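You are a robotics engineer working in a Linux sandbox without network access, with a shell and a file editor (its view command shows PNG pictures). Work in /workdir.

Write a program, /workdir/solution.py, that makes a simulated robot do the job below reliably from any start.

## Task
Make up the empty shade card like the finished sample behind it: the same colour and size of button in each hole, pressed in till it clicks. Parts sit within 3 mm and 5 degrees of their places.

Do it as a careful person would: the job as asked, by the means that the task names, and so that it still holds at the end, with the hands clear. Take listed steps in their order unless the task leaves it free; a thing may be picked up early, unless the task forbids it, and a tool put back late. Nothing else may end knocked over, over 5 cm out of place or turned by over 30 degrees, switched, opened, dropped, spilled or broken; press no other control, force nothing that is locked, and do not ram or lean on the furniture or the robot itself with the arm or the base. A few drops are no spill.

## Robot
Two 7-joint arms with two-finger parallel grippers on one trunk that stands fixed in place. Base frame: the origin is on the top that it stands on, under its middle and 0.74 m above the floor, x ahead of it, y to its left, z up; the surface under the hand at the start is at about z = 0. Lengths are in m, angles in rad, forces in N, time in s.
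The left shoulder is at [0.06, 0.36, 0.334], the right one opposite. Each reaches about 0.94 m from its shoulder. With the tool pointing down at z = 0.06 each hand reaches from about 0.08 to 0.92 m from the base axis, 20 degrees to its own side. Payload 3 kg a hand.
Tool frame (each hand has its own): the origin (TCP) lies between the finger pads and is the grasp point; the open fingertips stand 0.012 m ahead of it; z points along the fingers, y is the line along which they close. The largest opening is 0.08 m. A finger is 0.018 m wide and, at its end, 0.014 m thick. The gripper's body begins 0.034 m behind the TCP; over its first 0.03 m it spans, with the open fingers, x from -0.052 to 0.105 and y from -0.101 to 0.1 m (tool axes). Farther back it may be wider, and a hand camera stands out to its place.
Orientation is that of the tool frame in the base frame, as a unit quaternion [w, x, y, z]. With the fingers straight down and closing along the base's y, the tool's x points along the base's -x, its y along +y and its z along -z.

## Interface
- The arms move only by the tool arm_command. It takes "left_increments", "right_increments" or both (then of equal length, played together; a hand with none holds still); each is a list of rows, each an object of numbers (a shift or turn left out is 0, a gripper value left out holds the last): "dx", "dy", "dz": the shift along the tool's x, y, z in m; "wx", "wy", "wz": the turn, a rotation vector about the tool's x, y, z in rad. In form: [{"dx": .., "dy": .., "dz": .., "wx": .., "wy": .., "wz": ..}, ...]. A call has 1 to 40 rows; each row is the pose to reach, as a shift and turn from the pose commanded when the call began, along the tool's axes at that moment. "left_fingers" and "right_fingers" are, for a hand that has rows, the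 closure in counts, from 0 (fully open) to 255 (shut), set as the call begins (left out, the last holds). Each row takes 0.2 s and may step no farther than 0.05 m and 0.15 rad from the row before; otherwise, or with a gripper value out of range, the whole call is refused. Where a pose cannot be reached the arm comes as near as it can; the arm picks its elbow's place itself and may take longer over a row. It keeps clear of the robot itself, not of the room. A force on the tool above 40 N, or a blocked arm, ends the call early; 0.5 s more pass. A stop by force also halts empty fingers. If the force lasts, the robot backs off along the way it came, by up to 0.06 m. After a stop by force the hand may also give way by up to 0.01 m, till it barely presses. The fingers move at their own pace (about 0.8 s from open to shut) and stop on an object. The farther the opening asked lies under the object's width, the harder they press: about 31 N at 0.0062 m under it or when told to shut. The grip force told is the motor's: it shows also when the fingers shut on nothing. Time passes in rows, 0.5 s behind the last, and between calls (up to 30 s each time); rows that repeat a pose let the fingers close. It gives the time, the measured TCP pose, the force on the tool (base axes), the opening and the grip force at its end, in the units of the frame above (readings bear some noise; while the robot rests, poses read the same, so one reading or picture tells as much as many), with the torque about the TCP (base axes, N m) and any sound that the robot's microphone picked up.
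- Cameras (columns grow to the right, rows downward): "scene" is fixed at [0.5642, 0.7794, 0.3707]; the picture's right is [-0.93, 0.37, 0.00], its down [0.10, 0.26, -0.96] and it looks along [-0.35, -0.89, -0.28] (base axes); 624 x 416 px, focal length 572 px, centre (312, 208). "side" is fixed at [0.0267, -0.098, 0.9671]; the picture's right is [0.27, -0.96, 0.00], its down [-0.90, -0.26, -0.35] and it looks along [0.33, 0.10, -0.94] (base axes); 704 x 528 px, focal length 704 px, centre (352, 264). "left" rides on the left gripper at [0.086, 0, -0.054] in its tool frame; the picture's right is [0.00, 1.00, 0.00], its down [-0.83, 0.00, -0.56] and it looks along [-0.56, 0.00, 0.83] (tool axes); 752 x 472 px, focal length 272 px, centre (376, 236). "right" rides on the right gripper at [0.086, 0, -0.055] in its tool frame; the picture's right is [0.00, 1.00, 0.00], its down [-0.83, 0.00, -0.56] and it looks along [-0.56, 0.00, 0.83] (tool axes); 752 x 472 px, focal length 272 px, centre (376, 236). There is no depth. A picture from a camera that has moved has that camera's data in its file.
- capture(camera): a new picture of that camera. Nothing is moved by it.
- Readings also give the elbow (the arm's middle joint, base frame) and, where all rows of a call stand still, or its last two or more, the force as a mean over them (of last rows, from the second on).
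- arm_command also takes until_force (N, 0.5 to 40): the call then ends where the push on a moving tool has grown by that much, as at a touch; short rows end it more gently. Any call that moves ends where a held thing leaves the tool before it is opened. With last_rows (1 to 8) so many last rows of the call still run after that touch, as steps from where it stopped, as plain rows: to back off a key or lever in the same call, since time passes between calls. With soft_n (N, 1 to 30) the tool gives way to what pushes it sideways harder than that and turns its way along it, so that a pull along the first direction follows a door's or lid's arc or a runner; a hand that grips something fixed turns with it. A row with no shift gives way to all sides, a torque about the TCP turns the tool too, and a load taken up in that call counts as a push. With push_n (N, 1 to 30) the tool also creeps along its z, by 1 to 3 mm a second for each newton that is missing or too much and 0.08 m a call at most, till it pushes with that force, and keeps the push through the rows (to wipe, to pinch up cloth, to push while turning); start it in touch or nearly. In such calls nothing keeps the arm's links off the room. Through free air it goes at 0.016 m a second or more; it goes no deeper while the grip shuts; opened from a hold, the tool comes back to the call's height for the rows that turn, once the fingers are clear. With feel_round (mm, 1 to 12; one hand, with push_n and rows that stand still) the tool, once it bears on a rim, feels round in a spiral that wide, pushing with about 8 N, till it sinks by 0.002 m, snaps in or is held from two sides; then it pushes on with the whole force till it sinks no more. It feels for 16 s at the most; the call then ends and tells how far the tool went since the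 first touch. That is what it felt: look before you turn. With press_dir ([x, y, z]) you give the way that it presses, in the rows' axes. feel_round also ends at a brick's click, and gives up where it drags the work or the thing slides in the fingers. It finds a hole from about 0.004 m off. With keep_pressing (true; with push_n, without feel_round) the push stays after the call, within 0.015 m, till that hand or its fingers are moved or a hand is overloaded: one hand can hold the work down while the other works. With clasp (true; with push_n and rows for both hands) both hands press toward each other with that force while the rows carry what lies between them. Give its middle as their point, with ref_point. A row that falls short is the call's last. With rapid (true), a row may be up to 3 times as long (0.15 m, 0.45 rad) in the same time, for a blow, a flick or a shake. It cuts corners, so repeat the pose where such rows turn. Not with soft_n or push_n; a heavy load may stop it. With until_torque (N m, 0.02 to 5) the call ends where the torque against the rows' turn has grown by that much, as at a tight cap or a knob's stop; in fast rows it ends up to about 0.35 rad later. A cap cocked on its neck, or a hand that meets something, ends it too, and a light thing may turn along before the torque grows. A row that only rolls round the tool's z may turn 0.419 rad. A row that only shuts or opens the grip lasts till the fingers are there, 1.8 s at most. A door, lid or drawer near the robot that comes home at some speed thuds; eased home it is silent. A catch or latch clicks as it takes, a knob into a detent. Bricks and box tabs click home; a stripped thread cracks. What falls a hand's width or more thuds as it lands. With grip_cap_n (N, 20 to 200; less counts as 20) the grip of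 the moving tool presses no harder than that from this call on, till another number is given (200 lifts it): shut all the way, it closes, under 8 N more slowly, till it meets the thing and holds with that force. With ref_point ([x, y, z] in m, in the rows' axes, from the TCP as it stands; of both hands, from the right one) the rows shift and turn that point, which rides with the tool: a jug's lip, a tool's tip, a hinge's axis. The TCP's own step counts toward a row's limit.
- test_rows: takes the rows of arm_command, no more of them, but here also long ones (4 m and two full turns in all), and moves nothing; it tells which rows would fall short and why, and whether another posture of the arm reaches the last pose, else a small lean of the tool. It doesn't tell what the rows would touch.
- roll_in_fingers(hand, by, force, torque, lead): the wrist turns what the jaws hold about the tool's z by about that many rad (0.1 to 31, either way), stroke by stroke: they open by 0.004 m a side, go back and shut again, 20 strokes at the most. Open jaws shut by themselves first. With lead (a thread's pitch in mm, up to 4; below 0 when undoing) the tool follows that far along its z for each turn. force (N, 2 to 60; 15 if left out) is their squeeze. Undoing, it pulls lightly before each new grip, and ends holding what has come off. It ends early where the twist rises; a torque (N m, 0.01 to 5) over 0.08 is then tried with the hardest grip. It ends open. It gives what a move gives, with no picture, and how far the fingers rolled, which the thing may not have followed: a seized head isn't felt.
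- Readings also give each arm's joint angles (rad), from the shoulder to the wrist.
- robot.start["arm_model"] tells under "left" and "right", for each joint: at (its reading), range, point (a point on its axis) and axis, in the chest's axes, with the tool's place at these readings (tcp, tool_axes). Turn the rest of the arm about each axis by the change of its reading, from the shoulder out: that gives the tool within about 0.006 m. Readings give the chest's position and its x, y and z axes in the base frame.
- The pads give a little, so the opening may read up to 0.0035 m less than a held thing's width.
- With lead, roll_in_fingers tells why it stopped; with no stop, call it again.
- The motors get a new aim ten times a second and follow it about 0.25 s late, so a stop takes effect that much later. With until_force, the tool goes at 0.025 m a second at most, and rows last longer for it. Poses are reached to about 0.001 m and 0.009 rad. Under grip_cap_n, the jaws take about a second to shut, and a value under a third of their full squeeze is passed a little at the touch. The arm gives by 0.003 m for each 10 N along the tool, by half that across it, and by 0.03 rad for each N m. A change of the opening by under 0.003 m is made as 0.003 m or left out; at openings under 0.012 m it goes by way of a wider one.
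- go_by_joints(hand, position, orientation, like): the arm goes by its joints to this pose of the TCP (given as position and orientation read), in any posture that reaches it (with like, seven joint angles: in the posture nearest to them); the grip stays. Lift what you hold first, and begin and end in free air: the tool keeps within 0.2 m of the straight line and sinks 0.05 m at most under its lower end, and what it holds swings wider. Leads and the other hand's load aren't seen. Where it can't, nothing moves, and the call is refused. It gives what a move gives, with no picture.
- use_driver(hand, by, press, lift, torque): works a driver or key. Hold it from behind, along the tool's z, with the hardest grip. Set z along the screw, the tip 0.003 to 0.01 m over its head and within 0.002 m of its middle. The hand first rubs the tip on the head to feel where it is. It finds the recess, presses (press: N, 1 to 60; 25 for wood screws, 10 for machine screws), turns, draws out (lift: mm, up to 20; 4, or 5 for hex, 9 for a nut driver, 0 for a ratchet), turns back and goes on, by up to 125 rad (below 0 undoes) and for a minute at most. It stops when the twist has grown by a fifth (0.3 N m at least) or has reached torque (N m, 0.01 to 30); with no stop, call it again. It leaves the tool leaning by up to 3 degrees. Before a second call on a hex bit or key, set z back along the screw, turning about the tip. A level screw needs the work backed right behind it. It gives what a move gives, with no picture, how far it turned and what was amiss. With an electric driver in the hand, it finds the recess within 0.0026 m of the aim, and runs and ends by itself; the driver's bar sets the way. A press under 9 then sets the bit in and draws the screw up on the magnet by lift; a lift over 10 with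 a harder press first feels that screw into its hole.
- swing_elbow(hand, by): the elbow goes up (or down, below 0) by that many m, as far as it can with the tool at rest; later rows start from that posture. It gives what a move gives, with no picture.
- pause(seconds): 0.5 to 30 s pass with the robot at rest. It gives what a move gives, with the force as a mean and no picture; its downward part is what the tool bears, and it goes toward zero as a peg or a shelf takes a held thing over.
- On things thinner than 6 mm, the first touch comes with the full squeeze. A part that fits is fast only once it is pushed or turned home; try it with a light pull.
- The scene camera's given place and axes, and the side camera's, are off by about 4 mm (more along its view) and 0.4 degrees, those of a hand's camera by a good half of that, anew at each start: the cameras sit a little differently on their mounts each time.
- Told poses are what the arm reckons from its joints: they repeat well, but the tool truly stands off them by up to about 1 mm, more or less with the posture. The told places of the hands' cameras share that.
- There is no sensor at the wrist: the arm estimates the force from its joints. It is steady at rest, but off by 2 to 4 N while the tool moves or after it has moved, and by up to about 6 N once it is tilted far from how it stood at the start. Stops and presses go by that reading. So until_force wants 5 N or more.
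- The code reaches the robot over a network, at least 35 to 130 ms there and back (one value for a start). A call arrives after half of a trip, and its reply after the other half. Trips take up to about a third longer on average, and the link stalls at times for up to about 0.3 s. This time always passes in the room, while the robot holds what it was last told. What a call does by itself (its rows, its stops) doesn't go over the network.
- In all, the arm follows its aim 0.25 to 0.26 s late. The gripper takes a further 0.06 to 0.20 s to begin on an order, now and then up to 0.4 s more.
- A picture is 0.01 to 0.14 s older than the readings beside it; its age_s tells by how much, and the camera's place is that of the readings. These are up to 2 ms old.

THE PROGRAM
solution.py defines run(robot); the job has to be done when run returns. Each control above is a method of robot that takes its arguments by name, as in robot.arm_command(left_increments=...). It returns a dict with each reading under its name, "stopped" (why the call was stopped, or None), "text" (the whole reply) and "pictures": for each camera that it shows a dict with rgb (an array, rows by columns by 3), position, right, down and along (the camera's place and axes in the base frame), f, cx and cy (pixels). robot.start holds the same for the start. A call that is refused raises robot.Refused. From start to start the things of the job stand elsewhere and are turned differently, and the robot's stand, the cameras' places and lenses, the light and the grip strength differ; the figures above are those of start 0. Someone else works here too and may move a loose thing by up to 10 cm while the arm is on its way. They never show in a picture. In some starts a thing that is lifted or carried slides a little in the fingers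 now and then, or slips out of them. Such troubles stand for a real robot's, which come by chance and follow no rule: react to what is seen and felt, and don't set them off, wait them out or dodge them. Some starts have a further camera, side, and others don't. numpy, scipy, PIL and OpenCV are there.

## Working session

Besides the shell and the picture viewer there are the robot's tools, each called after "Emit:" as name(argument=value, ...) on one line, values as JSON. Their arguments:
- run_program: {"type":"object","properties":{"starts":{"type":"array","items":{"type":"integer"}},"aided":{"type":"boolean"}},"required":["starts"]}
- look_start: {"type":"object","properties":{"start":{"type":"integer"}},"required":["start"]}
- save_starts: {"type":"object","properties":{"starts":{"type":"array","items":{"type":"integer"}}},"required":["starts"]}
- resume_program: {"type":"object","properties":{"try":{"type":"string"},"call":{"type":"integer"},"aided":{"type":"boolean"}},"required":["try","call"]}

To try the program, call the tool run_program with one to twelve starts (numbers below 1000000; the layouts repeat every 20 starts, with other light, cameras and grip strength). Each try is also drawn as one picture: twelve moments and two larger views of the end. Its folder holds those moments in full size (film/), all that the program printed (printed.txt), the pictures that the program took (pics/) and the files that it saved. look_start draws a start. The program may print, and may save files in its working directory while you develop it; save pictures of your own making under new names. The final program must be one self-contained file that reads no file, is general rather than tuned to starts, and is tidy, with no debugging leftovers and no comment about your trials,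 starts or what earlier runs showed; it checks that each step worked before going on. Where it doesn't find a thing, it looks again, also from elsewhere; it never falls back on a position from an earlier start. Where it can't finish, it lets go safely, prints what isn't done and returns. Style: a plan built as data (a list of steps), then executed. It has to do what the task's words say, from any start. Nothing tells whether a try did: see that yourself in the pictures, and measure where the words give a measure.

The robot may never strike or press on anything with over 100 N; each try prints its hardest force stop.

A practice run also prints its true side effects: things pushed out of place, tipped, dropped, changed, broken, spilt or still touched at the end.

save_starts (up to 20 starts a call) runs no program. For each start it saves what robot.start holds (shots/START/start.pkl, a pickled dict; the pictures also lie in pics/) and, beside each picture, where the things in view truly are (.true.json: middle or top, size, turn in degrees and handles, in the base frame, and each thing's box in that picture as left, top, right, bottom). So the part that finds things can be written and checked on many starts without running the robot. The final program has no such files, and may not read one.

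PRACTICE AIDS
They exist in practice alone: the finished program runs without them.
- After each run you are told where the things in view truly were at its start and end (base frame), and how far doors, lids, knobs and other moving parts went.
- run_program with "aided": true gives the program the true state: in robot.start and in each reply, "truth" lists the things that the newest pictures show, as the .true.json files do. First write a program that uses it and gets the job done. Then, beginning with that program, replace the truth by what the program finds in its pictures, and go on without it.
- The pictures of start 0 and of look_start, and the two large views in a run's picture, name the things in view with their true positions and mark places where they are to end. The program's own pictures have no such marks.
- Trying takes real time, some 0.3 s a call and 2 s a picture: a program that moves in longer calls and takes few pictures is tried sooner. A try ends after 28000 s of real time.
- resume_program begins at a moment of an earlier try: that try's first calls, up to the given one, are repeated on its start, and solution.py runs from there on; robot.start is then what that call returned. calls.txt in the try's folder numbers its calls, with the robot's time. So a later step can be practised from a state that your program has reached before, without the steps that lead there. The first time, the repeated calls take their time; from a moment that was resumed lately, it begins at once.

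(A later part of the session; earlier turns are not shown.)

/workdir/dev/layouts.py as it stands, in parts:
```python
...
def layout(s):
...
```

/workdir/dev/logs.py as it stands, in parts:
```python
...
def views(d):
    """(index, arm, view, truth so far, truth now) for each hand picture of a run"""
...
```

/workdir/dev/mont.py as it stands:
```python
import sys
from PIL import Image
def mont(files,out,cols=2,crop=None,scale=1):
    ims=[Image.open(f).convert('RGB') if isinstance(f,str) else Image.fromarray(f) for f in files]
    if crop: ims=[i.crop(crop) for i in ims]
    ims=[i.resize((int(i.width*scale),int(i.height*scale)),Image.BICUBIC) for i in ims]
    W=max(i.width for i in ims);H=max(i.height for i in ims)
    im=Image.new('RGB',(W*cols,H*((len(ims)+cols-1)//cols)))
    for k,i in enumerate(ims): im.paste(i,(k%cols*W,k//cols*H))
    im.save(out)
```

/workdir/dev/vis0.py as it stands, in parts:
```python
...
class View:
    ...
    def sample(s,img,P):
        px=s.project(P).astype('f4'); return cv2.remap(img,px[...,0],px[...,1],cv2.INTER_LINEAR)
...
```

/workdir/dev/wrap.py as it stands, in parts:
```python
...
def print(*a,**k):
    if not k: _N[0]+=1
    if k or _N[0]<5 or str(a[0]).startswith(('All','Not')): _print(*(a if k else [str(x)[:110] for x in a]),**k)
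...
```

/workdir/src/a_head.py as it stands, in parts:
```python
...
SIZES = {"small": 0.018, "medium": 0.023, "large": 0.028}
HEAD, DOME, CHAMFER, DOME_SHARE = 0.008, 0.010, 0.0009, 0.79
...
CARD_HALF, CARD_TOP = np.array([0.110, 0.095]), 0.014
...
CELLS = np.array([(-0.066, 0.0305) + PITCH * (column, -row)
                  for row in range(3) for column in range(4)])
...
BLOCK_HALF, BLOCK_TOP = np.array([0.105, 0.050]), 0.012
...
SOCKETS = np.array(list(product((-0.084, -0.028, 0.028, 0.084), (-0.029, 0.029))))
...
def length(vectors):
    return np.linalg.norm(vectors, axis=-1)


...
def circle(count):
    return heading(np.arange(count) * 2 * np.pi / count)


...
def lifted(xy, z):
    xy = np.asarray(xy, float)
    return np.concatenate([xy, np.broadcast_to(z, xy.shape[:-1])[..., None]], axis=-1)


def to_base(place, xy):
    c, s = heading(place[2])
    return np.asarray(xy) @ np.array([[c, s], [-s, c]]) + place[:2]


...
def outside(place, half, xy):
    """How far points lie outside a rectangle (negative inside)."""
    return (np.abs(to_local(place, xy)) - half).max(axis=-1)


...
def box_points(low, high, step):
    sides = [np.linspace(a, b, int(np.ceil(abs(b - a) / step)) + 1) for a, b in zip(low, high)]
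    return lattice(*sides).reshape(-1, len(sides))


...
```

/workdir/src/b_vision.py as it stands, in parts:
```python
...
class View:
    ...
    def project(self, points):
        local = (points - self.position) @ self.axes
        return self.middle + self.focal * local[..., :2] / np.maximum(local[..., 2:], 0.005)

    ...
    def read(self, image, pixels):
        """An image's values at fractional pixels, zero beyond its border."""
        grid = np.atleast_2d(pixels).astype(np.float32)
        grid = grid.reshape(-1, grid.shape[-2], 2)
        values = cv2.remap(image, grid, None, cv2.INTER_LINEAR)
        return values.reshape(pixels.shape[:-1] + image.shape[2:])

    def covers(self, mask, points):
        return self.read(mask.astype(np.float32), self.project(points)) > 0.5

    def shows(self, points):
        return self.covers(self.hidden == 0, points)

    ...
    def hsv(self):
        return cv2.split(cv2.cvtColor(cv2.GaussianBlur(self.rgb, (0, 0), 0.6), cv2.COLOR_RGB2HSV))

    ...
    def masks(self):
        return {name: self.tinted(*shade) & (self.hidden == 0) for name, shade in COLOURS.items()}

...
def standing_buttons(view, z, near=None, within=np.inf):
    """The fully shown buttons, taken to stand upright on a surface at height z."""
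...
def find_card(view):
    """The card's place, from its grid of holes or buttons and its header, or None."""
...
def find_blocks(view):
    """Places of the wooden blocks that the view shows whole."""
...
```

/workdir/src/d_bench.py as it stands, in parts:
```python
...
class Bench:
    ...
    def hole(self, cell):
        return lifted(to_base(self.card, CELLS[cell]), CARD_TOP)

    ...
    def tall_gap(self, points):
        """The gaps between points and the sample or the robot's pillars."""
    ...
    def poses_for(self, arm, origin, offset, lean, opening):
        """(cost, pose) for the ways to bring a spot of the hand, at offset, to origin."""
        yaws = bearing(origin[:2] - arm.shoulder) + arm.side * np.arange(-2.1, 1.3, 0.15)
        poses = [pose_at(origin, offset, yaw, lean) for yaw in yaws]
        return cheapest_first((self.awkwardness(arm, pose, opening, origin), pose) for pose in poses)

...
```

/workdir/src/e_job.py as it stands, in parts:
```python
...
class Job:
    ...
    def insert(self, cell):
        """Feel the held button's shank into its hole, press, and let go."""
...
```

```bash
cd /workdir && cat src/c_arm.py src/f_plan.py; cat dev/build.sh dev/final.sh dev/ed.py dev/logs.py dev/sum.sh; ls runs runs/019
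```

```text
# ------------------------------------------------------------------ moving

@dataclass
class Load:
    """A held button: its origin in tool axes, the lean that holds it upright, the grip's width."""
    colour: str
    size: str
    offset: np.ndarray
    lean: float
    width: float
    square: bool = True  # whether it is held well enough to go into a hole


def between(start, waypoints, step, turn_step):
    """Poses along straight lines through the waypoints, no farther apart than the steps."""
    poses = []
    for goal in waypoints:
        change = goal - start
        count = max(length(change[:3]) / step, length(change[3:]) / turn_step, 1)
        poses += list(np.linspace(start, goal, int(np.ceil(count)) + 1)[1:])
        start = goal
    return poses


def raised(pose, by):
    return pose + (0, 0, by, 0, 0)


def backed(pose, by):
    """A pose drawn back along its fingers."""
    return pose - np.r_[tool_axes(pose)[:, 2] * by, 0, 0]


def shifted(pose, ahead, aside):
    """A pose moved level, away from its camera and to the left of that."""
    return np.r_[to_base(pose[[0, 1, 3]], (ahead, aside)), pose[2:]]


def pose_at(point, offset, yaw, lean):
    """The pose that brings the spot at offset in the tool to a point."""
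    pose = np.r_[point, yaw, lean]
    return pose - np.r_[tool_axes(pose) @ offset, 0, 0]


def at_least(pose, z):
    return raised(pose, max(0.0, z - pose[2]))


class Arm:
    """One arm, moved by absolute poses."""

    def __init__(self, robot, name, sounds):
        self.robot, self.name, self.sounds = robot, name, sounds
        self.shoulder = SHOULDERS[name]
        self.side = np.sign(self.shoulder[1])
        self.mount = np.zeros(6)
        self.load = None
        self.note(robot.start)
        self.aim, self.aim_axes = self.position, self.axes
        self.pose = np.r_[self.position, bearing(self.axes[:, 1]) - np.pi / 2, 0.0]

    def note(self, reply):
        w, x, y, z = reply[f"{self.name}_orientation"]
        self.axes = Rotation.from_quat([x, y, z, w]).as_matrix()
        self.position = np.array(reply[f"{self.name}_position"])
        self.opening = reply[f"{self.name}_width"]
        self.squeeze = reply[f"{self.name}_gripper_force"]
        if reply.get("heard"):
            self.sounds.append(reply["heard"])

    def rows(self, poses):
        rows = []
        for pose in poses:
            shift = (pose[:3] - self.aim) @ self.aim_axes
            twist = Rotation.from_matrix(self.aim_axes.T @ tool_axes(pose)).as_rotvec()
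            rows.append(dict(zip(("dx", "dy", "dz", "wx", "wy", "wz"), np.r_[shift, twist].tolist())))
        return {f"{self.name}_increments": rows}

    def can_follow(self, waypoints):
        """Whether all of a way is in reach; a lift-off need not be quite straight."""
        poses = between(self.pose, waypoints, 0.3, 0.8)
        try:
            short = re.search(r"short: row ([\d, ]+)", self.robot.test_rows(**self.rows(poses))["text"])
        except self.robot.Refused:
            return False
        missed = [poses[int(row) - 1] for row in re.findall(r"\d+", short[1])] if short else []
        return all(length(pose[:2] - self.pose[:2]) < 1e-6 and pose is not poses[-1] for pose in missed)

    def move(self, *waypoints, opening=None, step=0.04, **options):
        """Go through the waypoints; a stop ends the move. Returns the last reply."""
        if opening is not None:
            closure = 255 * (1 - opening / FULL_OPENING)
            options[f"{self.name}_fingers"] = int(np.clip(round(closure), 0, 255))
        poses = between(self.pose, waypoints or [self.pose], step, 0.135)
        for first in range(0, len(poses), 22):
            part = poses[first:first + 22]
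            reply = self.robot.arm_command(**self.rows(part), **options)
            self.note(reply)
            self.follow_aim(part, reply["stopped"])
            if reply["stopped"]:
                break
        return reply

    def follow_aim(self, poses, stopped):
        """Keep track of the commanded pose, which the next rows are counted from."""
        def twist_from(pose):
            return Rotation.from_matrix(tool_axes(pose).T @ self.axes).as_rotvec()

        goal = poses[-1]
        miss, twist = self.position - goal[:3], twist_from(goal)
        if stopped or length(miss) > 0.0025 or length(twist) > 0.025:
            reached = min([self.pose, *poses], key=lambda pose: length(twist_from(pose)))
            self.pose = np.r_[self.position, reached[3:]]
            self.aim, self.aim_axes = self.position, self.axes
        else:
            self.pose = goal
            self.aim = goal[:3] + 0.4 * miss
            self.aim_axes = tool_axes(goal) @ Rotation.from_rotvec(0.4 * twist).as_matrix()

    def go(self, *waypoints, **options):
        """Move through free air, and make sure that the hand arrives."""
        reply = self.move(*waypoints, **options)
        if self.load and self.opening < self.load.width / 2:
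            self.load = None
            raise Trouble("the button slipped out of the fingers")
        if not reply["stopped"] and length(self.position - waypoints[-1][:3]) > 0.003:
            reply = self.move(waypoints[-1])
        if reply["stopped"] or length(self.position - waypoints[-1][:3]) > 0.006:
            raise Trouble(f"the {self.name} hand did not arrive: {reply['stopped'] or 'fell short'}")

    def gripped_size(self):
        """The size of button that the fingers are shut on, or None."""
        size = nearest_size(self.opening + PAD_GIVE)
        fits = abs(self.opening + PAD_GIVE - SIZES[size]) < 0.002
        return size if fits and self.squeeze > 10 else None

    def let_go(self):
        self.load = None
        self.move(opening=max(self.opening + 0.0055, 0.014))

    def load_frame(self):
        """Origin and axes of the held button."""
        return (self.position + self.axes @ self.load.offset,
                self.axes @ turn("Y", np.pi - self.load.lean))

    def look(self, leave_out=()):
        picture = self.robot.capture(camera=self.name)["pictures"][self.name]
        boxes = [*finger_boxes(self.opening), ((-0.03, -0.1, -0.042), (0.02, 0.1, -0.1))]
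        in_the_way = [self.position + box_points(*box, 1.0) @ self.axes.T for box in boxes]
        if self.load:
            origin, axes = self.load_frame()
            in_the_way.append(origin + button_points(SIZES[self.load.size], True) @ axes.T)
        return View(picture, self.mount, [*in_the_way, *leave_out])


# ----------------------------------------------------------------- the plan

@dataclass
class Step:
    """An action of the Job, by name, and how often to try it."""
    action: str
    arguments: tuple = ()
    tries: int = 4


PREPARATION = [Step("clear_hands"), Step("survey", ("right",)), Step("read_sample", ("right",)),
               Step("calibrate", ("right",)), Step("calibrate", ("left",)), Step("take_stock")]
ROUNDS = 2


def work_plan(job):
    """The steps for the open holes: by hand, large buttons first, the hard-to-reach last."""
    def rank(cell):
        button = job.bench.button_for(cell)
        ways = job.ways_to_take(button, cell) if button else []
        return (job.change_cost(ways[0][1]) if ways else np.inf), -SIZES[job.bench.wanted[cell][0]]

    plan = []
    for cell in sorted(job.bench.open_cells(), key=rank):
        plan += [Step("fill", (cell,), tries=6), Step("empty_hand")]
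    return plan + [Step("put_blocks_back"), Step("inspect")]


def carry_out(job, step, refused):
    """Try a step until it works; tells whether it did."""
    for _ in range(step.tries):
        try:
            DEBUG('STEP', step.action, step.arguments)
            getattr(job, step.action)(*step.arguments)
            return True
        except (Trouble, refused) as trouble:
            DEBUG('TROUBLE', trouble)
            print(f"{step.action}: {trouble}")
    return False


def run(robot):
    job = Job(robot)
    prepared = all(carry_out(job, step, robot.Refused) for step in PREPARATION)
    for _ in range(ROUNDS):
        if prepared and job.bench.open_cells():
            for step in work_plan(job):
                carry_out(job, step, robot.Refused)
    carry_out(job, Step("clear_hands"), robot.Refused)
    missing = [job.name(cell) for cell in job.bench.open_cells()] if prepared else ["any button"]
    print("Not pressed in: " + ", ".join(missing) if missing else "All twelve buttons clicked home.")
    if job.drawn:
        print("Not put back: a block that was slid aside.")
#!/bin/sh
cd /workdir; cat src/[a-z]_*.py dev/wrap.py $1 > solution.py; python3 -m py_compile solution.py
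#!/bin/sh
cd /workdir; cat src/[a-z]_*.py | grep -v '^ *DEBUG(' > solution.py; python3 -m py_compile solution.py; grep -n -E "DEBUG|TRUTH|truth|open\(" solution.py; wc -l solution.py; awk 'length>112' solution.py | wc -l
H,V,A,B,J=['/workdir/src/'+n for n in('a_head.py','b_vision.py','c_arm.py','d_bench.py','e_job.py')]
def sub(f,a,b):
    s=open(f).read(); assert s.count(a)==1,(f,a,s.count(a)); open(f,'w').write(s.replace(a,b))
def span(f,a,b,new):
    s=open(f).read(); assert s.count(a)==1,(f,a,s.count(a)); i=s.index(a); j=s.index(b,i+1) if b else len(s); open(f,'w').write(s[:i]+new+s[j:])
import pickle,sys,glob,re,time
sys.path.insert(0,'/workdir/dev')
from mont import mont
def DEBUG(*a): pass
exec(''.join(open(f).read() for f in sorted(glob.glob('/workdir/src/[a-z]_*.py'))))
WANT={4*r+c:(z,k) for r,z in enumerate(SIZES) for c,k in enumerate(COLOURS)}
def views(d):
    """(index, arm, view, truth so far, truth now) for each hand picture of a run"""
    s,l=pickle.load(open(d+'/log.pkl','rb')); txt=open(d+'/debug.txt').read()
    mounts={h:np.array(m.split(),float)/1e3 for h,m in re.findall(r'calib (\w+) \[(.*?)\]',txt)}
    class R:
        start=s
        def capture(camera): return cur
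    arms={h:Arm(R,h,[]) for h in SHOULDERS}; T={t['name']:t for t in s.get('truth',[])}; st=s
    for i,(n,k,cur) in enumerate(l):
        if 'left_position' in cur:
            st=cur
            for a in arms.values(): a.note(cur)
        now={t['name']:t for t in cur.get('truth',[])}; T.update(now)
        if n=='capture' and k['camera'] in arms:
            a=arms[k['camera']]; a.mount=mounts.get(a.name,np.zeros(6)); a.load=None
            if st[a.name+'_gripper_force']>10 and a.opening>.012:
                a.load=Load('pink',nearest_size(a.opening+.0014),np.array([0,0,.0135]),np.arcsin(a.axes[2,0]) if a.position[2]<.1 else 0.,a.opening)
            yield i,a,a.look(),T,now
def true_card(T):
    c=T['empty shade card']; return np.r_[c['centre'][:2],np.radians(c['yaw'])]
def true_filled(T):
    h=to_base(true_card(T),CELLS)
    return {c for c in range(12) for n,t in T.items() if n.endswith('button') and t['centre'][2]<.02 and length(h[c]-t['centre'][:2])<.008}
#!/bin/sh
for d in "$@"; do echo "== $d"; grep -E "stray|toppled|\] take|set down|handover|TROUBLE|top |spare|press.*False|press \([^0]|press \(0.0, [^0]" $d/debug.txt | grep -v -e '->' -e "TROUBLE drop" | sed 's/np.float64//g; s/array//' | cut -c1-130 | awk '{k=$0; sub(/^\[[0-9]+\]/,"",k); if(k!=p) print; p=k}' | head -${N:-25}; done
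runs:
002_start0
003_start0
004_start0
005_start7
006_start7
007_start22
007_start23
007_start28
007_start34
008_start21
009_start42
009_start43
009_start44
009_start45
009_start51
009_start52
010_start60
010_start65
010_start66
010_start67
010_start68
010_start69
010_start78
011_start81
011_start84
011_start92
011_start93
012_start84
013_start81
013_start93
014_start100
014_start101
014_start102
014_start103
014_start104
014_start105
014_start106
014_start107
014_start108
014_start109
015_start106
015_start109
015_start118
016_start85
016_start90
016_start93
018_start202
018_start212
018_start217
018_start219
018_start90
019_start110
019_start111
019_start113
019_start114
019_start115
019_start116
019_start203
019_start205ls: cannot access 'runs/019': No such file or directory
```

```bash
cd /workdir && mkdir -p bak/v5 && cp src/* bak/v5/ && ls runs/019_start114 runs/019_start114/pics | head -30; grep -v -e '->' runs/019_start114/debug.txt | cut -c1-150 | sed 's/np.float64//g; s/array//' | head -150; cat dev/wrap.py
```

```text
runs/019_start114:
calls.txt
debug.txt
film
film.png
log.pkl
pics
printed.txt
solution.py

runs/019_start114/pics:
000_left.json
000_left.png
000_right.json
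000_right.png
000_scene.json
000_scene.png
000_side.json
000_side.png
005_right.json
005_right.png
008_right.json
008_right.png
011_right.json
011_right.png
015_right.json
015_right.png
018_right.json
018_right.png
021_right.json
[0] STEP clear_hands ()
[2] STEP survey ('right',)
[4] STEP read_sample ('right',)
[10] STEP calibrate ('right',)
[22] TROUBLE the card's eyelets are not where they were expected
[22] STEP calibrate ('right',)
[37] calib right [-0.3 -1.4  3.4  0.9  0.5  0.8] [ 0.1676 -0.0251 -1.4702] 0.09
[37] STEP calibrate ('left',)
[54] calib left [ 0.1 -2.9 -0.2 -2.   0.8 -1.6] [ 0.1679 -0.0261 -1.4696] 0.17
[54] STEP take_stock ()
[57] STEP fill (11,)
[60] rims [0.54] 28.5
[60] seen left [ 0.33 -0.31  0.02 -1.34  0.  ] orange 0.028 [-0.2 -0.  -0. ]
[66] card 5 5 None
[66] eyelet [ 0.11 -0.11  0.03 -3.56  0.  ] [-0.4  1. ]
[66] load 0.45 [ 0.  -1.1 -0.5] [-0.2 -0.  13. ] None
[68] press (0.0, 0.0) [-0.1  0.3  0. ] True
[69] STEP empty_hand ()
[69] STEP fill (5,)
[73] rims [0.44] 23.3
[73] seen left [ 0.28 -0.24  0.02 -1.22  0.  ] teal 0.023 [ 0.1 -0.4 -0. ]
[79] card 9 9 0.7843137254901961
[79] eyelet [ 0.15 -0.01  0.03 -3.13  0.  ] [ 0.2 -0.3]
[79] load 0.4 [ 0.  -0.4  0.1] [ 0.3 -0.  12.7] None
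[81] press (0.0, 0.0) [ 0.2  0.4 -0.1] True
[82] STEP empty_hand ()
[82] STEP fill (6,)
[86] rims [0.47] 23.1
[86] seen left [ 0.3   0.18  0.02 -0.65  0.  ] purple 0.023 [-1.2 -2.  -0. ]
[93] card 8 8 0.6428571428571429
[93] eyelet [ 0.15 -0.06  0.03 -3.45  0.  ] [-0.6  0.8]
[93] load 0.45 [ 0.  -1.3  0.5] [ 0.3  0.  13.3] None
[95] press (0.0, 0.0) [ 0.6  0.3 -0.2] True
[96] STEP empty_hand ()
[96] STEP fill (1,)
[100] rims [0.42] 18.2
[100] seen left [ 0.27 -0.3   0.02 -2.01  0.  ] teal 0.018 [ 0.8 -0.4 -0. ]
[106] card 8 8 0.7575757575757576
[106] eyelet [ 0.2  -0.    0.03 -0.76  0.  ] [ 0.7 -1.1]
[106] load 0.3 [-0.   0.3 -0.7] [ 0.6 -0.  13.1] None
[108] press (0.0, 0.0) [0.3 0.6 0.1] True
[109] STEP empty_hand ()
[109] STEP fill (3,)
[113] rims [0.46] 17.6
[113] seen left [ 0.39 -0.31  0.02 -1.27  0.  ] orange 0.018 [-0.1 -1.1 -0. ]
[119] card 6 6 0.6444444444444445
[119] eyelet [ 0.21 -0.1   0.03 -1.26  0.  ] [-0.3  0.4]
[119] load 0.37 [ 0.   0.2 -0.4] [-0.2 -0.  13. ] None
[121] press (0.0, 0.0) [-0.1 -0.1  0.2] True
[122] STEP empty_hand ()
[122] STEP fill (4,)
[129] rims [0.39] 23.2
[129] seen right [0.14 0.13 0.02 1.42 0.  ] pink 0.023 [ 0.2  0.5 -0. ]
[133]    test right hand would fall short: row 7, 8 (row 7: the arm would meet the robot's body; short by 0.009 m and 0.0 rad; another posture of the 
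[134]    test right hand would fall short: row 7 (row 7: the arm would meet the robot's body; short by 0.011 m and 0.0 rad; another posture of the arm
[138] card 7 7 0.7837837837837838
[138] eyelet [0.14 0.04 0.03 3.31 0.  ] [0.9 2.2]
[138] load 0.47 [ 0.  -1.8  1.9] [ 0.  -0.  13.3] None
[140] press (0.0, 0.0) [-0.3  0.1 -0.7] True
[141] STEP empty_hand ()
[141] STEP fill (7,)
[145] rims [0.46] 21.0
[145] seen right [0.17 0.2  0.02 1.97 0.  ] orange 0.023 [ 0.3  0.6 -0. ]
[151] card 4 4 0.8285714285714286
[151] eyelet [ 0.16 -0.1   0.03  2.4   0.  ] [-1.9  0.1]
[151] load 0.37 [ 0.  -0.9  1.2] [ 0.2 -0.  13. ] None
[153] press (0.0, 0.0) [ 0.2 -0.7  0.1] True
[154] STEP empty_hand ()
[154] STEP fill (0,)
[158] rims [0.41] 18.3
[158] seen right [ 0.45 -0.26  0.02  0.69  0.  ] pink 0.018 [ 0.1 -0.4 -0. ]
[164] card 6 6 0.7083333333333334
[164] eyelet [0.19 0.05 0.03 0.96 0.  ] [ 0.7 -0.6]
[164] load 0.34 [-0.   0.1 -0.6] [-0.1  0.  12.7] None
[166] press (0.0, 0.0) [ 1.  -0.2  0.1] False
[167] STEP empty_hand ()
[167] STEP fill (2,)
[171] rims [0.41] 18.4
[171] seen right [0.28 0.24 0.02 1.22 0.  ] purple 0.018 [ 0.6 -0.4 -0. ]
[177] card 9 9 0.8709677419354839
[177] eyelet [ 0.2  -0.05  0.03  0.54  0.  ] [-0.7  0.2]
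[177] load 0.35 [ 0.   0.8 -0.3] [-0.4 -0.  13.4] None
[179] press (0.0, 0.0) [-0.1 -0.7 -0.6] True
[180] STEP empty_hand ()
[180] STEP fill (8,)
[184] rims [0.26, 0.41, 0.36] 28.0
[184] seen right [0.19 0.15 0.02 1.32 0.  ] spare 0.023 [ 1.7 -0.4  0. ]
[199] rims [0.26, 0.42, 0.38] 28.0
[199] seen right [0.21 0.15 0.03 1.29 0.  ] spare 0.023 [ 2.1 -0.9 -0. ]
[214] rims [0.05, 0.06, 0.06] 28.0
[220] TROUBLE the spare button is no longer where it was
[220] STEP fill (8,)
[223] rims [0.05, 0.05, 0.06] 28.0
[235] TROUBLE the spare button is no longer where it was
[235] STEP fill (8,)
[238] rims [0.05, 0.05, 0.05] 28.0
[244] TROUBLE the spare button is no longer where it was
[244] STEP fill (8,)
[247] rims [0.05, 0.05, 0.06] 28.0
[253] TROUBLE the spare button is no longer where it was
[253] STEP fill (8,)
[256] rims [0.05, 0.05, 0.06] 28.0
[268] TROUBLE the spare button is no longer where it was
[268] STEP fill (8,)
[271] rims [0.26, 0.45, 0.37] 28.0
[271] seen right [0.23 0.16 0.02 1.26 0.  ] spare 0.023 [ 1.5 -2.4  0. ]
[283] rims [0.28, 0.46, 0.35] 28.0
[283] seen right [0.25 0.16 0.02 1.23 0.  ] spare 0.023 [ 2. -0. -0.]
[295] rims [0.29, 0.46, 0.37] 28.0
[295] seen right [0.26 0.17 0.02 1.2  0.  ] spare 0.023 [ 1.4 -0.7  0. ]
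[307] rims [0.05, 0.06, 0.04] 28.0
[310] TROUBLE the spare button is no longer where it was
[310] STEP empty_hand ()
[310] STEP fill (9,)
[313] rims [0.26, 0.48, 0.37] 28.0
[313] seen right [0.28 0.17 0.02 1.18 0.  ] spare 0.023 [ 1.4 -0.6 -0. ]
[325] rims [0.08, 0.09, 0.05] 28.0
[328] TROUBLE the spare button is no longer where it was
[328] STEP fill (9,)
[331] rims [0.05, 0.06, 0.05] 28.0
[334] TROUBLE the spare button is no longer where it was
[334] STEP fill (9,)
[337] rims [0.06, 0.08, 0.05] 28.0
[340] TROUBLE the spare button is no longer where it was
[340] STEP fill (9,)
[343] rims [0.05, 0.07, 0.04] 28.0
[346] TROUBLE the spare button is no longer where it was
[346] STEP fill (9,)
[349] rims [0.07, 0.08, 0.06] 28.0
[352] TROUBLE the spare button is no longer where it was
[352] STEP fill (9,)
[355] rims [0.06, 0.08, 0.06] 28.0
[358] TROUBLE the spare button is no longer where it was
[358] STEP empty_hand ()
[358] STEP fill (10,)
[361] rims [0.07, 0.09, 0.06] 28.0
[364] TROUBLE the spare button is no longer where it was
[364] STEP fill (10,)
[367] rims [0.06, 0.08, 0.05] 28.0
[370] TROUBLE the spare button is no longer where it was
[370] STEP fill (10,)
[373] rims [0.07, 0.08, 0.05] 28.0
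[376] TROUBLE the spare button is no longer where it was
[376] STEP fill (10,)
[379] rims [0.06, 0.08, 0.05] 28.0
[382] TROUBLE the spare button is no longer where it was
[382] STEP fill (10,)
[385] rims [0.07, 0.07, 0.04] 28.0
[388] TROUBLE the spare button is no longer where it was
[388] STEP fill (10,)


# ---- practice wrapper (not part of the final program)
import pickle as _pk, traceback as _tb
_LOG=[]; _TXT=open('debug.txt','w')
def DEBUG(*a): print(f'[{len(_LOG)}]',*a,file=_TXT,flush=True)
def TRUTH(size,colour):
    for n,k,r in _LOG[::-1]:
        for t in r.get('truth',[]):
            if t['name']==f'{size} {colour} button': return 'T',t['centre'],t['tilt']
_print=print; _N=[0]
def print(*a,**k):
    if not k: _N[0]+=1
    if k or _N[0]<5 or str(a[0]).startswith(('All','Not')): _print(*(a if k else [str(x)[:110] for x in a]),**k)
class _Spy:
    def __init__(s,r): s._r=r; s.start=r.start; s.Refused=r.Refused
    def __getattr__(s,n):
        f=getattr(s._r,n)
        def call(**kw):
            rep=f(**kw); _LOG.append((n,kw,rep))
            if n!='test_rows' and (rep.get('stopped') or rep.get('heard')): DEBUG('   ->',rep.get('t'),str(rep.get('stopped'))[:110],rep.get('heard'))
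            if n=='test_rows' and 'short' in rep['text']: DEBUG('   test',rep['text'][:150])
            return rep
        return call
_run=run
def run(robot):
    try: _run(_Spy(robot))
    finally: _pk.dump((robot.start,_LOG),open('log.pkl','wb'))
```

```bash
cd /workdir && cat runs/019_start114/printed.txt | uniq -c | head -40; cat dev/layouts.py
```

```text
      1 calibrate: the card's eyelets are not where they were expected
      3 fill: the spare button is no longer where it was
      1 Not pressed in: the large pink button, the large teal button, the large purple button, the large orange button
import json,glob,pickle,sys
sys.path.insert(0,'/workdir/dev')
src=''.join(open(f).read() for f in sorted(glob.glob('/workdir/src/[a-z]_*.py')))
def DEBUG(*a): pass
exec(src)
LB={'large teal':(-.084,.029),'medium orange':(-.028,.029),'large purple':(.028,.029),'small purple':(.084,.029),'medium pink':(-.084,-.029),'medium black':(-.028,-.029),'large pink':(.028,-.029),'medium purple':(.084,-.029)}
RB={'medium teal':(-.084,.029),'large black':(-.028,.029),'small black':(.028,.029),'small pink':(.084,.029),'small teal':(-.084,-.029),'large orange':(-.028,-.029),'small orange':(.028,-.029)}
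def layout(s):
    th={}
    for f in glob.glob(f'/workdir/shots/{s}/**/*.true.json',recursive=True):
        j=json.load(open(f))
        for t in (j if isinstance(j,list) else j.get('things',j)): th[t['name']]=t
    class R: start=pickle.load(open(f'/workdir/shots/{s}/start.pkl','rb'))
    job=Job(R); b=job.bench
    c=th['empty shade card']; b.card=np.r_[c['centre'][:2],np.radians(c['yaw'])]
    c=th.get('finished sample card',dict(centre=[.58,-.04],yaw=-90)); b.sample=np.r_[c['centre'][:2],np.radians(c['yaw'])]
    b.sample[:2]=to_base(b.sample,(0,-.0115))
    for L in (LB,RB):
        k=[n for n in L if n+' button' in th]
        p=fit_place(np.array([L[n] for n in k]),np.array([th[n+' button']['centre'][:2] for n in k])); b.blocks.append(p)
        for n,xy in L.items():
            z,c=n.split(); b.stock.append(Button(c.replace('black','spare'),SIZES[z if c!='black' else 'large'],lifted(to_base(p,xy),BLOCK_TOP)))
    b.wanted={4*r+c:(z,k) for r,z in enumerate(SIZES) for c,k in enumerate(COLOURS)}
    b.bare[:]=True; b.bare[(TABLE[...,1]<-.355)&(TABLE[...,0]>.2)]=False
    return job
if __name__=='__main__':
  for s in range(20):
    job=layout(s); b=job.bench; out=[]
    for cell,kind in b.wanted.items():
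        bt=[x for x in b.stock if x.kind==kind][0]
        w=job.ways_to_take(bt,cell)
        if not w:
            off=np.array([0,0,.013])
            out.append((kind,np.round(bt.origin[:2],2).tolist(),'take',[a for a,arm in job.arms.items() if b.poses_for(arm,bt.origin,off,0,.04)],'put',[a for a,arm in job.arms.items() if b.poses_for(arm,b.hole(cell),off,0,.03)]))
    print(s,out)
    import time
    for cell,kind in b.wanted.items():
        bt=[x for x in b.stock if x.kind==kind][0]
        if min(length(bt.origin[:2]-s) for s in SHOULDERS.values())<.17:
            t=time.time(); d=b.drags(bt,cell); print('   ',kind,round(time.time()-t,1),[(round(c,3),np.round(sp.origin[:2],2).tolist(),np.round(sh,3).tolist()) for c,sp,sh in d[:1]])
```

View /workdir/runs/019_start114/film.png

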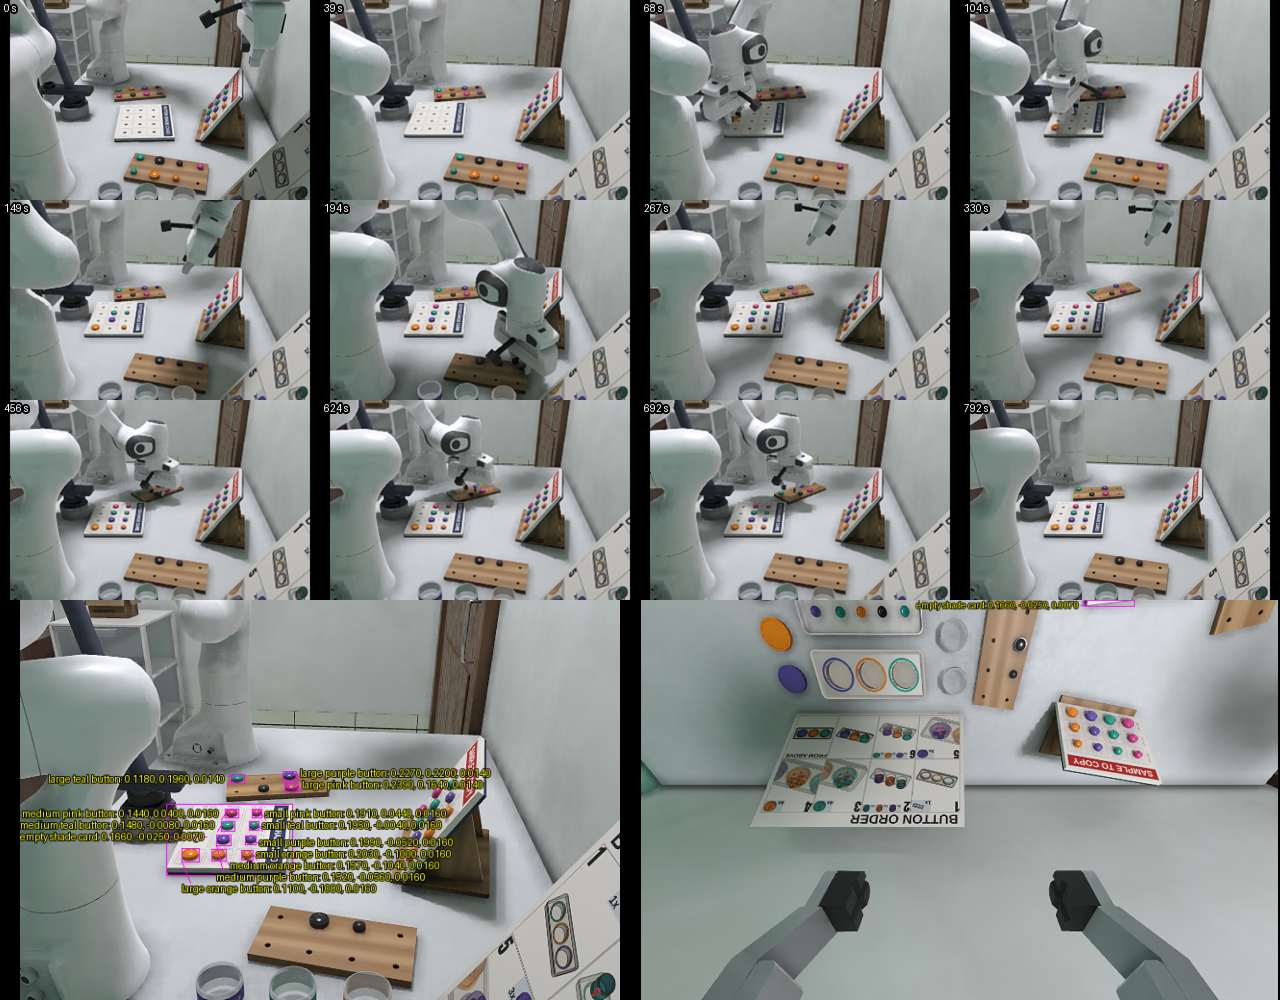

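```bash
cd /workdir && cat > dev/moved.py <<'EOF'
import sys; sys.path.insert(0,'/workdir/dev')
from layouts import *
from multiprocessing import Pool
def cases(s):
    job=layout(s); b=job.bench; c0=b.card.copy()
    for k,way in enumerate(circle(12)):
        for d in (0.10,0.08,0.06):
            b.card=c0+np.r_[way*d,0]
            cov=to_base(b.card,box_points(-CARD_HALF,CARD_HALF,0.01))
            if min(outside(p,BLOCK_HALF,cov).min() for p in b.blocks)<0.003: continue
            if outside(np.r_[to_base(b.sample,(0,.0115)),b.sample[2]],np.array([.11,.076]),cov).min()<0.003: continue
            if length(cov).min()<0.045: continue
            yield job,k,d
            break
def one(s):
    out=[]
    for job,k,d in cases(s):
        b=job.bench; bad=[]; cr=[]
        for cell,kind in b.wanted.items():
            bt=[x for x in b.stock if x.kind==kind][0]
            off=np.array([0,0,.013])
            if not any(b.poses_for(arm,b.hole(cell),off,l,SIZES[kind[0]]+.004) for arm in job.arms.values() for l in (0,-.2)): bad.append(cell)
            h=b.tall_gap(lifted([b.hole(cell)[:2]],0.08))[0]
            if h<0.085: cr.append((cell,int(h*1e3)))
        if bad or cr: out.append((s,k*30,d,np.round(b.card[:2],2).tolist(),bad,cr))
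    return out
if __name__=='__main__':
    with Pool(4) as p:
        for o in p.map(one,range(20)):
            for x in o: print(x)
    for s in range(20):
        b=layout(s).bench; print(s,np.round(b.card,2),int(1e3*b.tall_gap(lifted(to_base(b.card,CELLS),0.08)).min()),len(list(cases(s))),end=' | ')
EOF
nproc; time python3 dev/moved.py; cat dev/moves.py | head -20
```

```text
2
(0, 150, 0.1, [0.21, 0.01], [], [(9, 70), (10, 65), (11, 75)])
(0, 180, 0.1, [0.2, -0.04], [], [(8, 59), (9, 55), (10, 67)])
(1, 150, 0.08, [0.22, 0.04], [], [(9, 76), (10, 81)])
(1, 180, 0.1, [0.19, -0.0], [8, 9], [(8, 40), (9, 41), (10, 59)])
(1, 210, 0.06, [0.24, -0.03], [], [(8, 80)])
(2, 0, 0.1, [0.37, -0.05], [], [(0, 83)])
(2, 120, 0.08, [0.23, 0.02], [], [(3, 84), (7, 70), (11, 69)])
(2, 150, 0.1, [0.18, 0.0], [3, 7, 11], [(3, 45), (6, 69), (7, 22), (10, 66), (11, 19)])
(2, 180, 0.08, [0.19, -0.05], [7, 11], [(3, 77), (6, 81), (7, 42), (10, 63), (11, 17)])
(2, 210, 0.1, [0.18, -0.1], [11], [(7, 67), (10, 64), (11, 28)])
(2, 240, 0.06, [0.24, -0.1], [], [(11, 79)])
(3, 0, 0.06, [0.38, -0.05], [], [(8, 80)])
(5, 180, 0.1, [0.16, -0.07], [8, 9], [(4, 66), (5, 77), (8, 20), (9, 35), (10, 65)])
(5, 210, 0.06, [0.21, -0.1], [], [(8, 72)])
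(6, 150, 0.1, [0.21, 0.01], [], [(9, 70), (10, 68), (11, 82)])
(6, 180, 0.1, [0.2, -0.04], [], [(8, 57), (9, 56), (10, 72)])
(7, 150, 0.1, [0.21, -0.0], [], [(8, 70), (9, 65), (10, 76)])
(7, 180, 0.1, [0.2, -0.05], [8], [(8, 47), (9, 60)])
(8, 60, 0.06, [0.34, 0.05], [], [(0, 80)])
(8, 150, 0.1, [0.22, 0.05], [], [(10, 79), (11, 72)])
(8, 180, 0.1, [0.21, 0.0], [], [(9, 72), (10, 65), (11, 74)])
(9, 0, 0.06, [0.34, -0.01], [], [(8, 72), (9, 76), (10, 81)])
(9, 180, 0.1, [0.18, -0.01], [], [(1, 74), (2, 68), (3, 77)])
(9, 330, 0.08, [0.35, -0.05], [], [(8, 62), (9, 66), (10, 71), (11, 75)])
(11, 150, 0.1, [0.2, 0.01], [10], [(9, 64), (10, 52), (11, 56)])
(11, 180, 0.1, [0.19, -0.04], [9], [(8, 59), (9, 48), (10, 54), (11, 75)])
(12, 180, 0.1, [0.22, -0.0], [], [(8, 70), (9, 79)])
(12, 210, 0.1, [0.24, -0.05], [], [(8, 79)])
(13, 150, 0.1, [0.22, 0.01], [], [(8, 73), (9, 73)])
(13, 180, 0.1, [0.21, -0.04], [8], [(8, 50), (9, 66)])
(14, 150, 0.06, [0.21, -0.01], [], [(8, 70), (9, 68), (10, 82)])
(14, 180, 0.1, [0.17, -0.04], [8, 9, 10], [(4, 63), (5, 69), (8, 16), (9, 25), (10, 52)])
(14, 210, 0.1, [0.18, -0.09], [8], [(4, 77), (8, 33), (9, 59)])
(14, 240, 0.08, [0.23, -0.11], [], [(8, 83)])
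(15, 180, 0.1, [0.19, -0.06], [], [(8, 54), (9, 58), (10, 78)])
(16, 60, 0.08, [0.36, 0.01], [], [(3, 76), (7, 72), (11, 68)])
(16, 180, 0.1, [0.22, -0.06], [], [(0, 82)])
(17, 150, 0.1, [0.2, -0.0], [], [(8, 76), (9, 60), (10, 59), (11, 74)])
(17, 180, 0.1, [0.19, -0.05], [8, 9], [(8, 50), (9, 50), (10, 67)])
(17, 210, 0.1, [0.2, -0.1], [], [(8, 67), (9, 82)])
(19, 0, 0.08, [0.37, -0.06], [], [(8, 71), (9, 61), (10, 68), (11, 75)])
(19, 30, 0.1, [0.38, -0.02], [], [(8, 62), (9, 69), (10, 77), (11, 84)])
(19, 330, 0.06, [0.34, -0.1], [], [(9, 75), (10, 82)])
0 [ 0.3  -0.04 -1.64] 154 8 | 1 [ 0.29 -0.   -1.38] 136 5 | 2 [ 0.27 -0.05 -2.88] 97 8 | 3 [ 0.32 -0.05  1.71] 132 6 | 4 [ 0.35 -0.05 -1.61] 120 2 | 5 [ 0.26 -0.07 -1.57] 119 4 | 6 [ 0.3  -0.04 -1.59] 156 5 | 7 [ 0.3  -0.05 -1.48] 147 7 | 8 [ 0.31  0.   -1.71] 117 6 | 9 [ 0.28 -0.01  1.62] 124 3 | 10 [ 0.33 -0.03  1.45] 88 2 | 11 [ 0.29 -0.04 -1.76] 147 5 | 12 [ 0.32 -0.   -1.29] 134 8 | 13 [ 0.31 -0.04 -1.36] 134 5 | 14 [ 0.27 -0.04 -1.45] 115 9 | 15 [ 0.29 -0.06 -1.62] 154 2 | 16 [ 0.32 -0.06 -0.05] 94 5 | 17 [ 0.29 -0.05 -1.64] 148 7 | 18 [ 0.34 -0.07 -1.47] 139 8 | 19 [ 0.29 -0.06  1.41] 119 6 | """print truth changes in a run's log"""
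import pickle,sys,numpy as np
for d in sys.argv[1:]:
    s,l=pickle.load(open(d+'/log.pkl','rb'))
    print('==',d,len(l))
    last={t['name']:t for t in s.get('truth',[])}; first=dict(last)
    for i,(n,k,r) in enumerate(l):
        if n!='capture': continue
        for t in r.get('truth',[]):
            if t['name']=='button block': t=dict(t,name='block '+'RL'[t['centre'][1]>-0.04])
            p=last.get(t['name'])
            key='centre' if 'centre' in t else 'top'
            if p is not None and key in p:
                dd=np.array(t[key])-p[key]
                isb='button' in t['name'] and 'block' not in t['name']
                normal=isb and t.get('tilt',0)<4 and (t[key][2]>0.04 or abs(t[key][2]-0.016)<0.0005)
                if (np.linalg.norm(dd)>0.005 or abs(t.get('tilt',0)-p.get('tilt',0))>3) and not normal:
                    print(i,t['name'],p[key],'->',t[key],'yaw',p.get('yaw'),t.get('yaw'),'tilt',t.get('tilt'))
            last[t['name']]=t
real	0m28.549s
user	0m52.934s
sys	0m0.323s
```

```bash
cd /workdir && cat > dev/sock.py <<'EOF'
import sys; sys.path.insert(0,'/workdir/dev')
from logs import *
from multiprocessing import Pool
def one(d):
    out=[]; n=0
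    for i,a,v,T,now in views(d):
        if a.position[2]<0.24: continue
        n+=1
        if n>14: break
        bs=standing_buttons(v,BLOCK_TOP)
        for blk in find_blocks(v):
            if not v.shows(lifted(to_base(blk,SOCKETS*1.2),BLOCK_TOP)).all(): continue
            for s in to_base(blk,SOCKETS):
                if any(length(b.origin[:2]-s)<.009 for b in bs): continue
                w=v.covers(v.wood,lifted(s+circle(16)*.007,BLOCK_TOP)).mean()
                inner=v.read(v.hsv[2],v.project(lifted(s+circle(16)*.007,BLOCK_TOP+HEAD/2)))
                inner0=v.read(v.hsv[2],v.project(lifted(s+circle(16)*.007,BLOCK_TOP)))
                ref=np.median(v.read(v.hsv[2],v.project(lifted(to_base(blk,box_points(-BLOCK_HALF*.9,BLOCK_HALF*.9,.01)),BLOCK_TOP))))
                ring=np.median(v.read(v.hsv[2],v.project(lifted(s+circle(16)*.019,BLOCK_TOP))))
                p=v.project(lifted(s,BLOCK_TOP)).round().astype(int)
                crop=np.pad(v.picture['rgb'],((20,20),(20,20),(0,0)))[p[1]:p[1]+40,p[0]:p[0]+40]
                out.append((d[-3:],i,w,np.median(inner)/ring,np.median(inner0)/ring,crop))
    return out
if __name__=='__main__':
    ds=sorted(glob.glob('/workdir/runs/01[489]_*'))
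    with Pool(2) as p: R=sum(p.map(one,ds),[])
    pickle.dump(R,open('/tmp/sock.pkl','wb'))
    A=np.array([r[2:5] for r in R]); print(len(A))
    for name,sel in (('wood>0.9',A[:,0]>.9),('0.3-0.9',(A[:,0]<=.9)&(A[:,0]>.3)),('<0.3',A[:,0]<=.3)):
        print(name,sel.sum(),np.histogram(A[sel,1],np.arange(0,1.3,.1))[0],np.histogram(A[sel,2],np.arange(0,1.3,.1))[0])
EOF
time python3 dev/sock.py
```

```text
704
wood>0.9 377 [  0   0   0   0   0   0   0   0  20 169 179   9] [  0   0   0   0   0   0   0   0   7 189 179   2]
0.3-0.9 40 [ 0  0  8 29  0  0  0  0  0  2  1  0] [ 0  0 23 13  1  0  0  0  0  1  2  0]
<0.3 287 [  0   0  91 127  35   4   0   0   2   1   2   4] [  0   0 104 134  17   2   0   2   0   4  13   2]
real	0m28.067s
user	0m48.955s
sys	0m3.274s
```

```bash
cd /workdir && cat > dev/d9.py <<'EOF'
import sys; sys.path.insert(0,'/workdir/dev')
from logs import *
ims=[]
for i,a,v,T,now in views('/workdir/runs/019_start114'):
    if 715<i<738:
        c=find_card(v); print(i,a.name,np.round(a.position,2),c if c is None else np.round(c,3))
        card=np.array([0.1679,-0.0261,-1.4696])
        top=lifted(to_base(card if c is None else c,CELLS[11]),CARD_TOP)+lifted(circle(8)*.005,HEAD)
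        print('   ',v.covers(v.masks['orange'],top).mean(),v.shows(top).mean(),[np.round(v.read(ch,v.project(top)),2).tolist() for ch in v.hsv[:2]])
        ims.append(v.picture['rgb'][:236,100:652])
import PIL.Image as I
I.fromarray(np.vstack([np.hstack(ims[k:k+2]) for k in range(0,len(ims)//2*2,2)])).save('/tmp/a.png')
EOF
python3 dev/d9.py
```

```text
720 right [0.4  0.13 0.26] None
    0.0 0.0 [[0.0, 0.0, 0.0, 0.0, 0.0, 0.0, 0.0, 0.0], [0.0, 0.0, 0.0, 0.0, 0.0, 0.0, 0.0, 0.0]]
723 right [0.34 0.13 0.26] [ 0.167 -0.023 -1.479]
    0.25 1.0 [[39.689998626708984, 46.2400016784668, 41.290000915527344, 40.400001525878906, 39.81999969482422, 39.540000915527344, 38.400001525878906, 38.81999969482422], [0.7799999713897705, 0.41999998688697815, 0.6200000047683716, 0.7900000214576721, 0.800000011920929, 0.8199999928474426, 0.8100000023841858, 0.8100000023841858]]
726 right [ 0.4  -0.13  0.26] None
    0.0 0.0 [[0.0, 0.0, 0.0, 0.0, 0.0, 0.0, 0.0, 0.0], [0.0, 0.0, 0.0, 0.0, 0.0, 0.0, 0.0, 0.0]]
729 right [ 0.34 -0.13  0.26] [ 0.165 -0.024 -1.479]
    0.0 1.0 [[50.310001373291016, 56.45000076293945, 45.77000045776367, 45.81999969482422, 43.91999816894531, 43.2599983215332, 43.040000915527344, 42.849998474121094], [0.33000001311302185, 0.20999999344348907, 0.7200000286102295, 0.800000011920929, 0.800000011920929, 0.7099999785423279, 0.8100000023841858, 0.7699999809265137]]
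732 right [0.47 0.   0.3 ] None
    0.0 0.0 [[0.0, 0.0, 0.0, 0.0, 0.0, 0.0, 0.0, 0.0], [0.0, 0.0, 0.0, 0.0, 0.0, 0.0, 0.0, 0.0]]
735 right [0.36 0.   0.34] [ 0.166 -0.024 -1.479]
    0.0 1.0 [[48.66999816894531, 59.5099983215332, 50.20000076293945, 48.439998626708984, 48.400001525878906, 47.47999954223633, 47.13999938964844, 46.93000030517578], [0.5699999928474426, 0.18000000715255737, 0.5400000214576721, 0.7699999809265137, 0.699999988079071, 0.7599999904632568, 0.7900000214576721, 0.7699999809265137]]
```

```bash
cd /workdir && cat > dev/d10.py <<'EOF'
import sys; sys.path.insert(0,'/workdir/dev')
from logs import *
import PIL.Image as I
R=pickle.load(open('/tmp/sock.pkl','rb'))
odd=[r for r in R if r[2]<=.9 and r[3]>.5]
print([(r[0],r[1],round(float(r[2]),2),round(float(r[3]),2),round(float(r[4]),2)) for r in odd])
row=np.hstack([cv2.resize(r[5],None,fx=2,fy=2,interpolation=cv2.INTER_NEAREST) for r in odd])
rows=[row]
cs=[]
for i,a,v,T,now in views('/workdir/runs/019_start114'):
    if i in(723,729,735):
        c=find_card(v)
        top=lifted(to_base(c,CELLS[11]),CARD_TOP)+lifted(circle(8)*.005,HEAD)
        print(v.read(v.picture['rgb'],v.project(top)).tolist())
        p=v.project(lifted(c[:2],CARD_TOP)).round().astype(int)
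        cs.append(cv2.resize(np.pad(v.picture['rgb'],((100,100),(106,106),(0,0)))[p[1]:p[1]+200,p[0]:p[0]+212],None,fx=2,fy=2))
r2=np.hstack(cs); W=max(row.shape[1],r2.shape[1])
I.fromarray(np.vstack([np.pad(r,((0,0),(0,W-r.shape[1]),(0,0))) for r in (row,r2)])).save('/tmp/a.png')
EOF
python3 dev/d10.py
```

```text
[('100', 32, 0.06, 1.16, 0.96), ('100', 32, 0.0, 1.44, 1.35), ('101', 3, 0.06, 1.29, 1.17), ('103', 26, 0.0, 1.3, 1.06), ('103', 44, 0.0, 1.3, 1.09), ('103', 47, 0.0, 1.18, 1.0), ('103', 47, 0.0, 1.24, 1.03), ('103', 47, 0.0, 1.56, 1.52), ('103', 214, 0.0, 0.54, 0.46), ('106', 26, 0.0, 0.6, 0.55), ('108', 3, 0.0, 0.98, 1.0), ('108', 12, 0.0, 1.06, 1.0), ('108', 26, 0.88, 0.93, 0.92), ('109', 41, 0.0, 1.26, 1.24), ('217', 217, 0.0, 0.55, 0.5), ('219', 29, 0.0, 1.3, 1.07), ('219', 44, 0.0, 1.49, 1.29), ('219', 47, 0.0, 1.29, 1.09), ('219', 50, 0.0, 1.16, 1.01), ('219', 50, 0.0, 1.3, 1.09), ('219', 50, 0.0, 1.48, 1.45), ('t90', 3, 0.25, 1.04, 1.03), ('113', 26, 0.0, 0.89, 0.73), ('114', 44, 0.0, 1.29, 1.12), ('114', 44, 0.0, 1.52, 1.51), ('114', 210, 0.5, 1.0, 1.0), ('114', 219, 0.56, 1.0, 1.0), ('116', 41, 0.0, 1.45, 1.26), ('116', 47, 0.0, 0.88, 0.77), ('116', 47, 0.0, 1.51, 1.48), ('116', 47, 0.0, 1.23, 1.04), ('203', 26, 0.06, 1.26, 1.07), ('203', 44, 0.0, 1.29, 1.07), ('203', 47, 0.0, 1.14, 0.96), ('203', 47, 0.0, 1.27, 1.07), ('203', 47, 0.0, 1.45, 1.44), ('203', 218, 0.0, 0.56, 0.51)]
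[[255, 188, 55], [253, 233, 155], [251, 201, 93], [254, 189, 53], [255, 186, 51], [255, 184, 46], [254, 180, 47], [255, 182, 48]]
[[255, 243, 178], [255, 255, 213], [254, 211, 70], [255, 208, 54], [255, 200, 51], [254, 204, 74], [255, 197, 48], [253, 197, 57]]
[[253, 224, 108], [255, 255, 218], [253, 231, 116], [254, 217, 57], [254, 220, 77], [255, 215, 62], [255, 212, 53], [254, 212, 58]]
```

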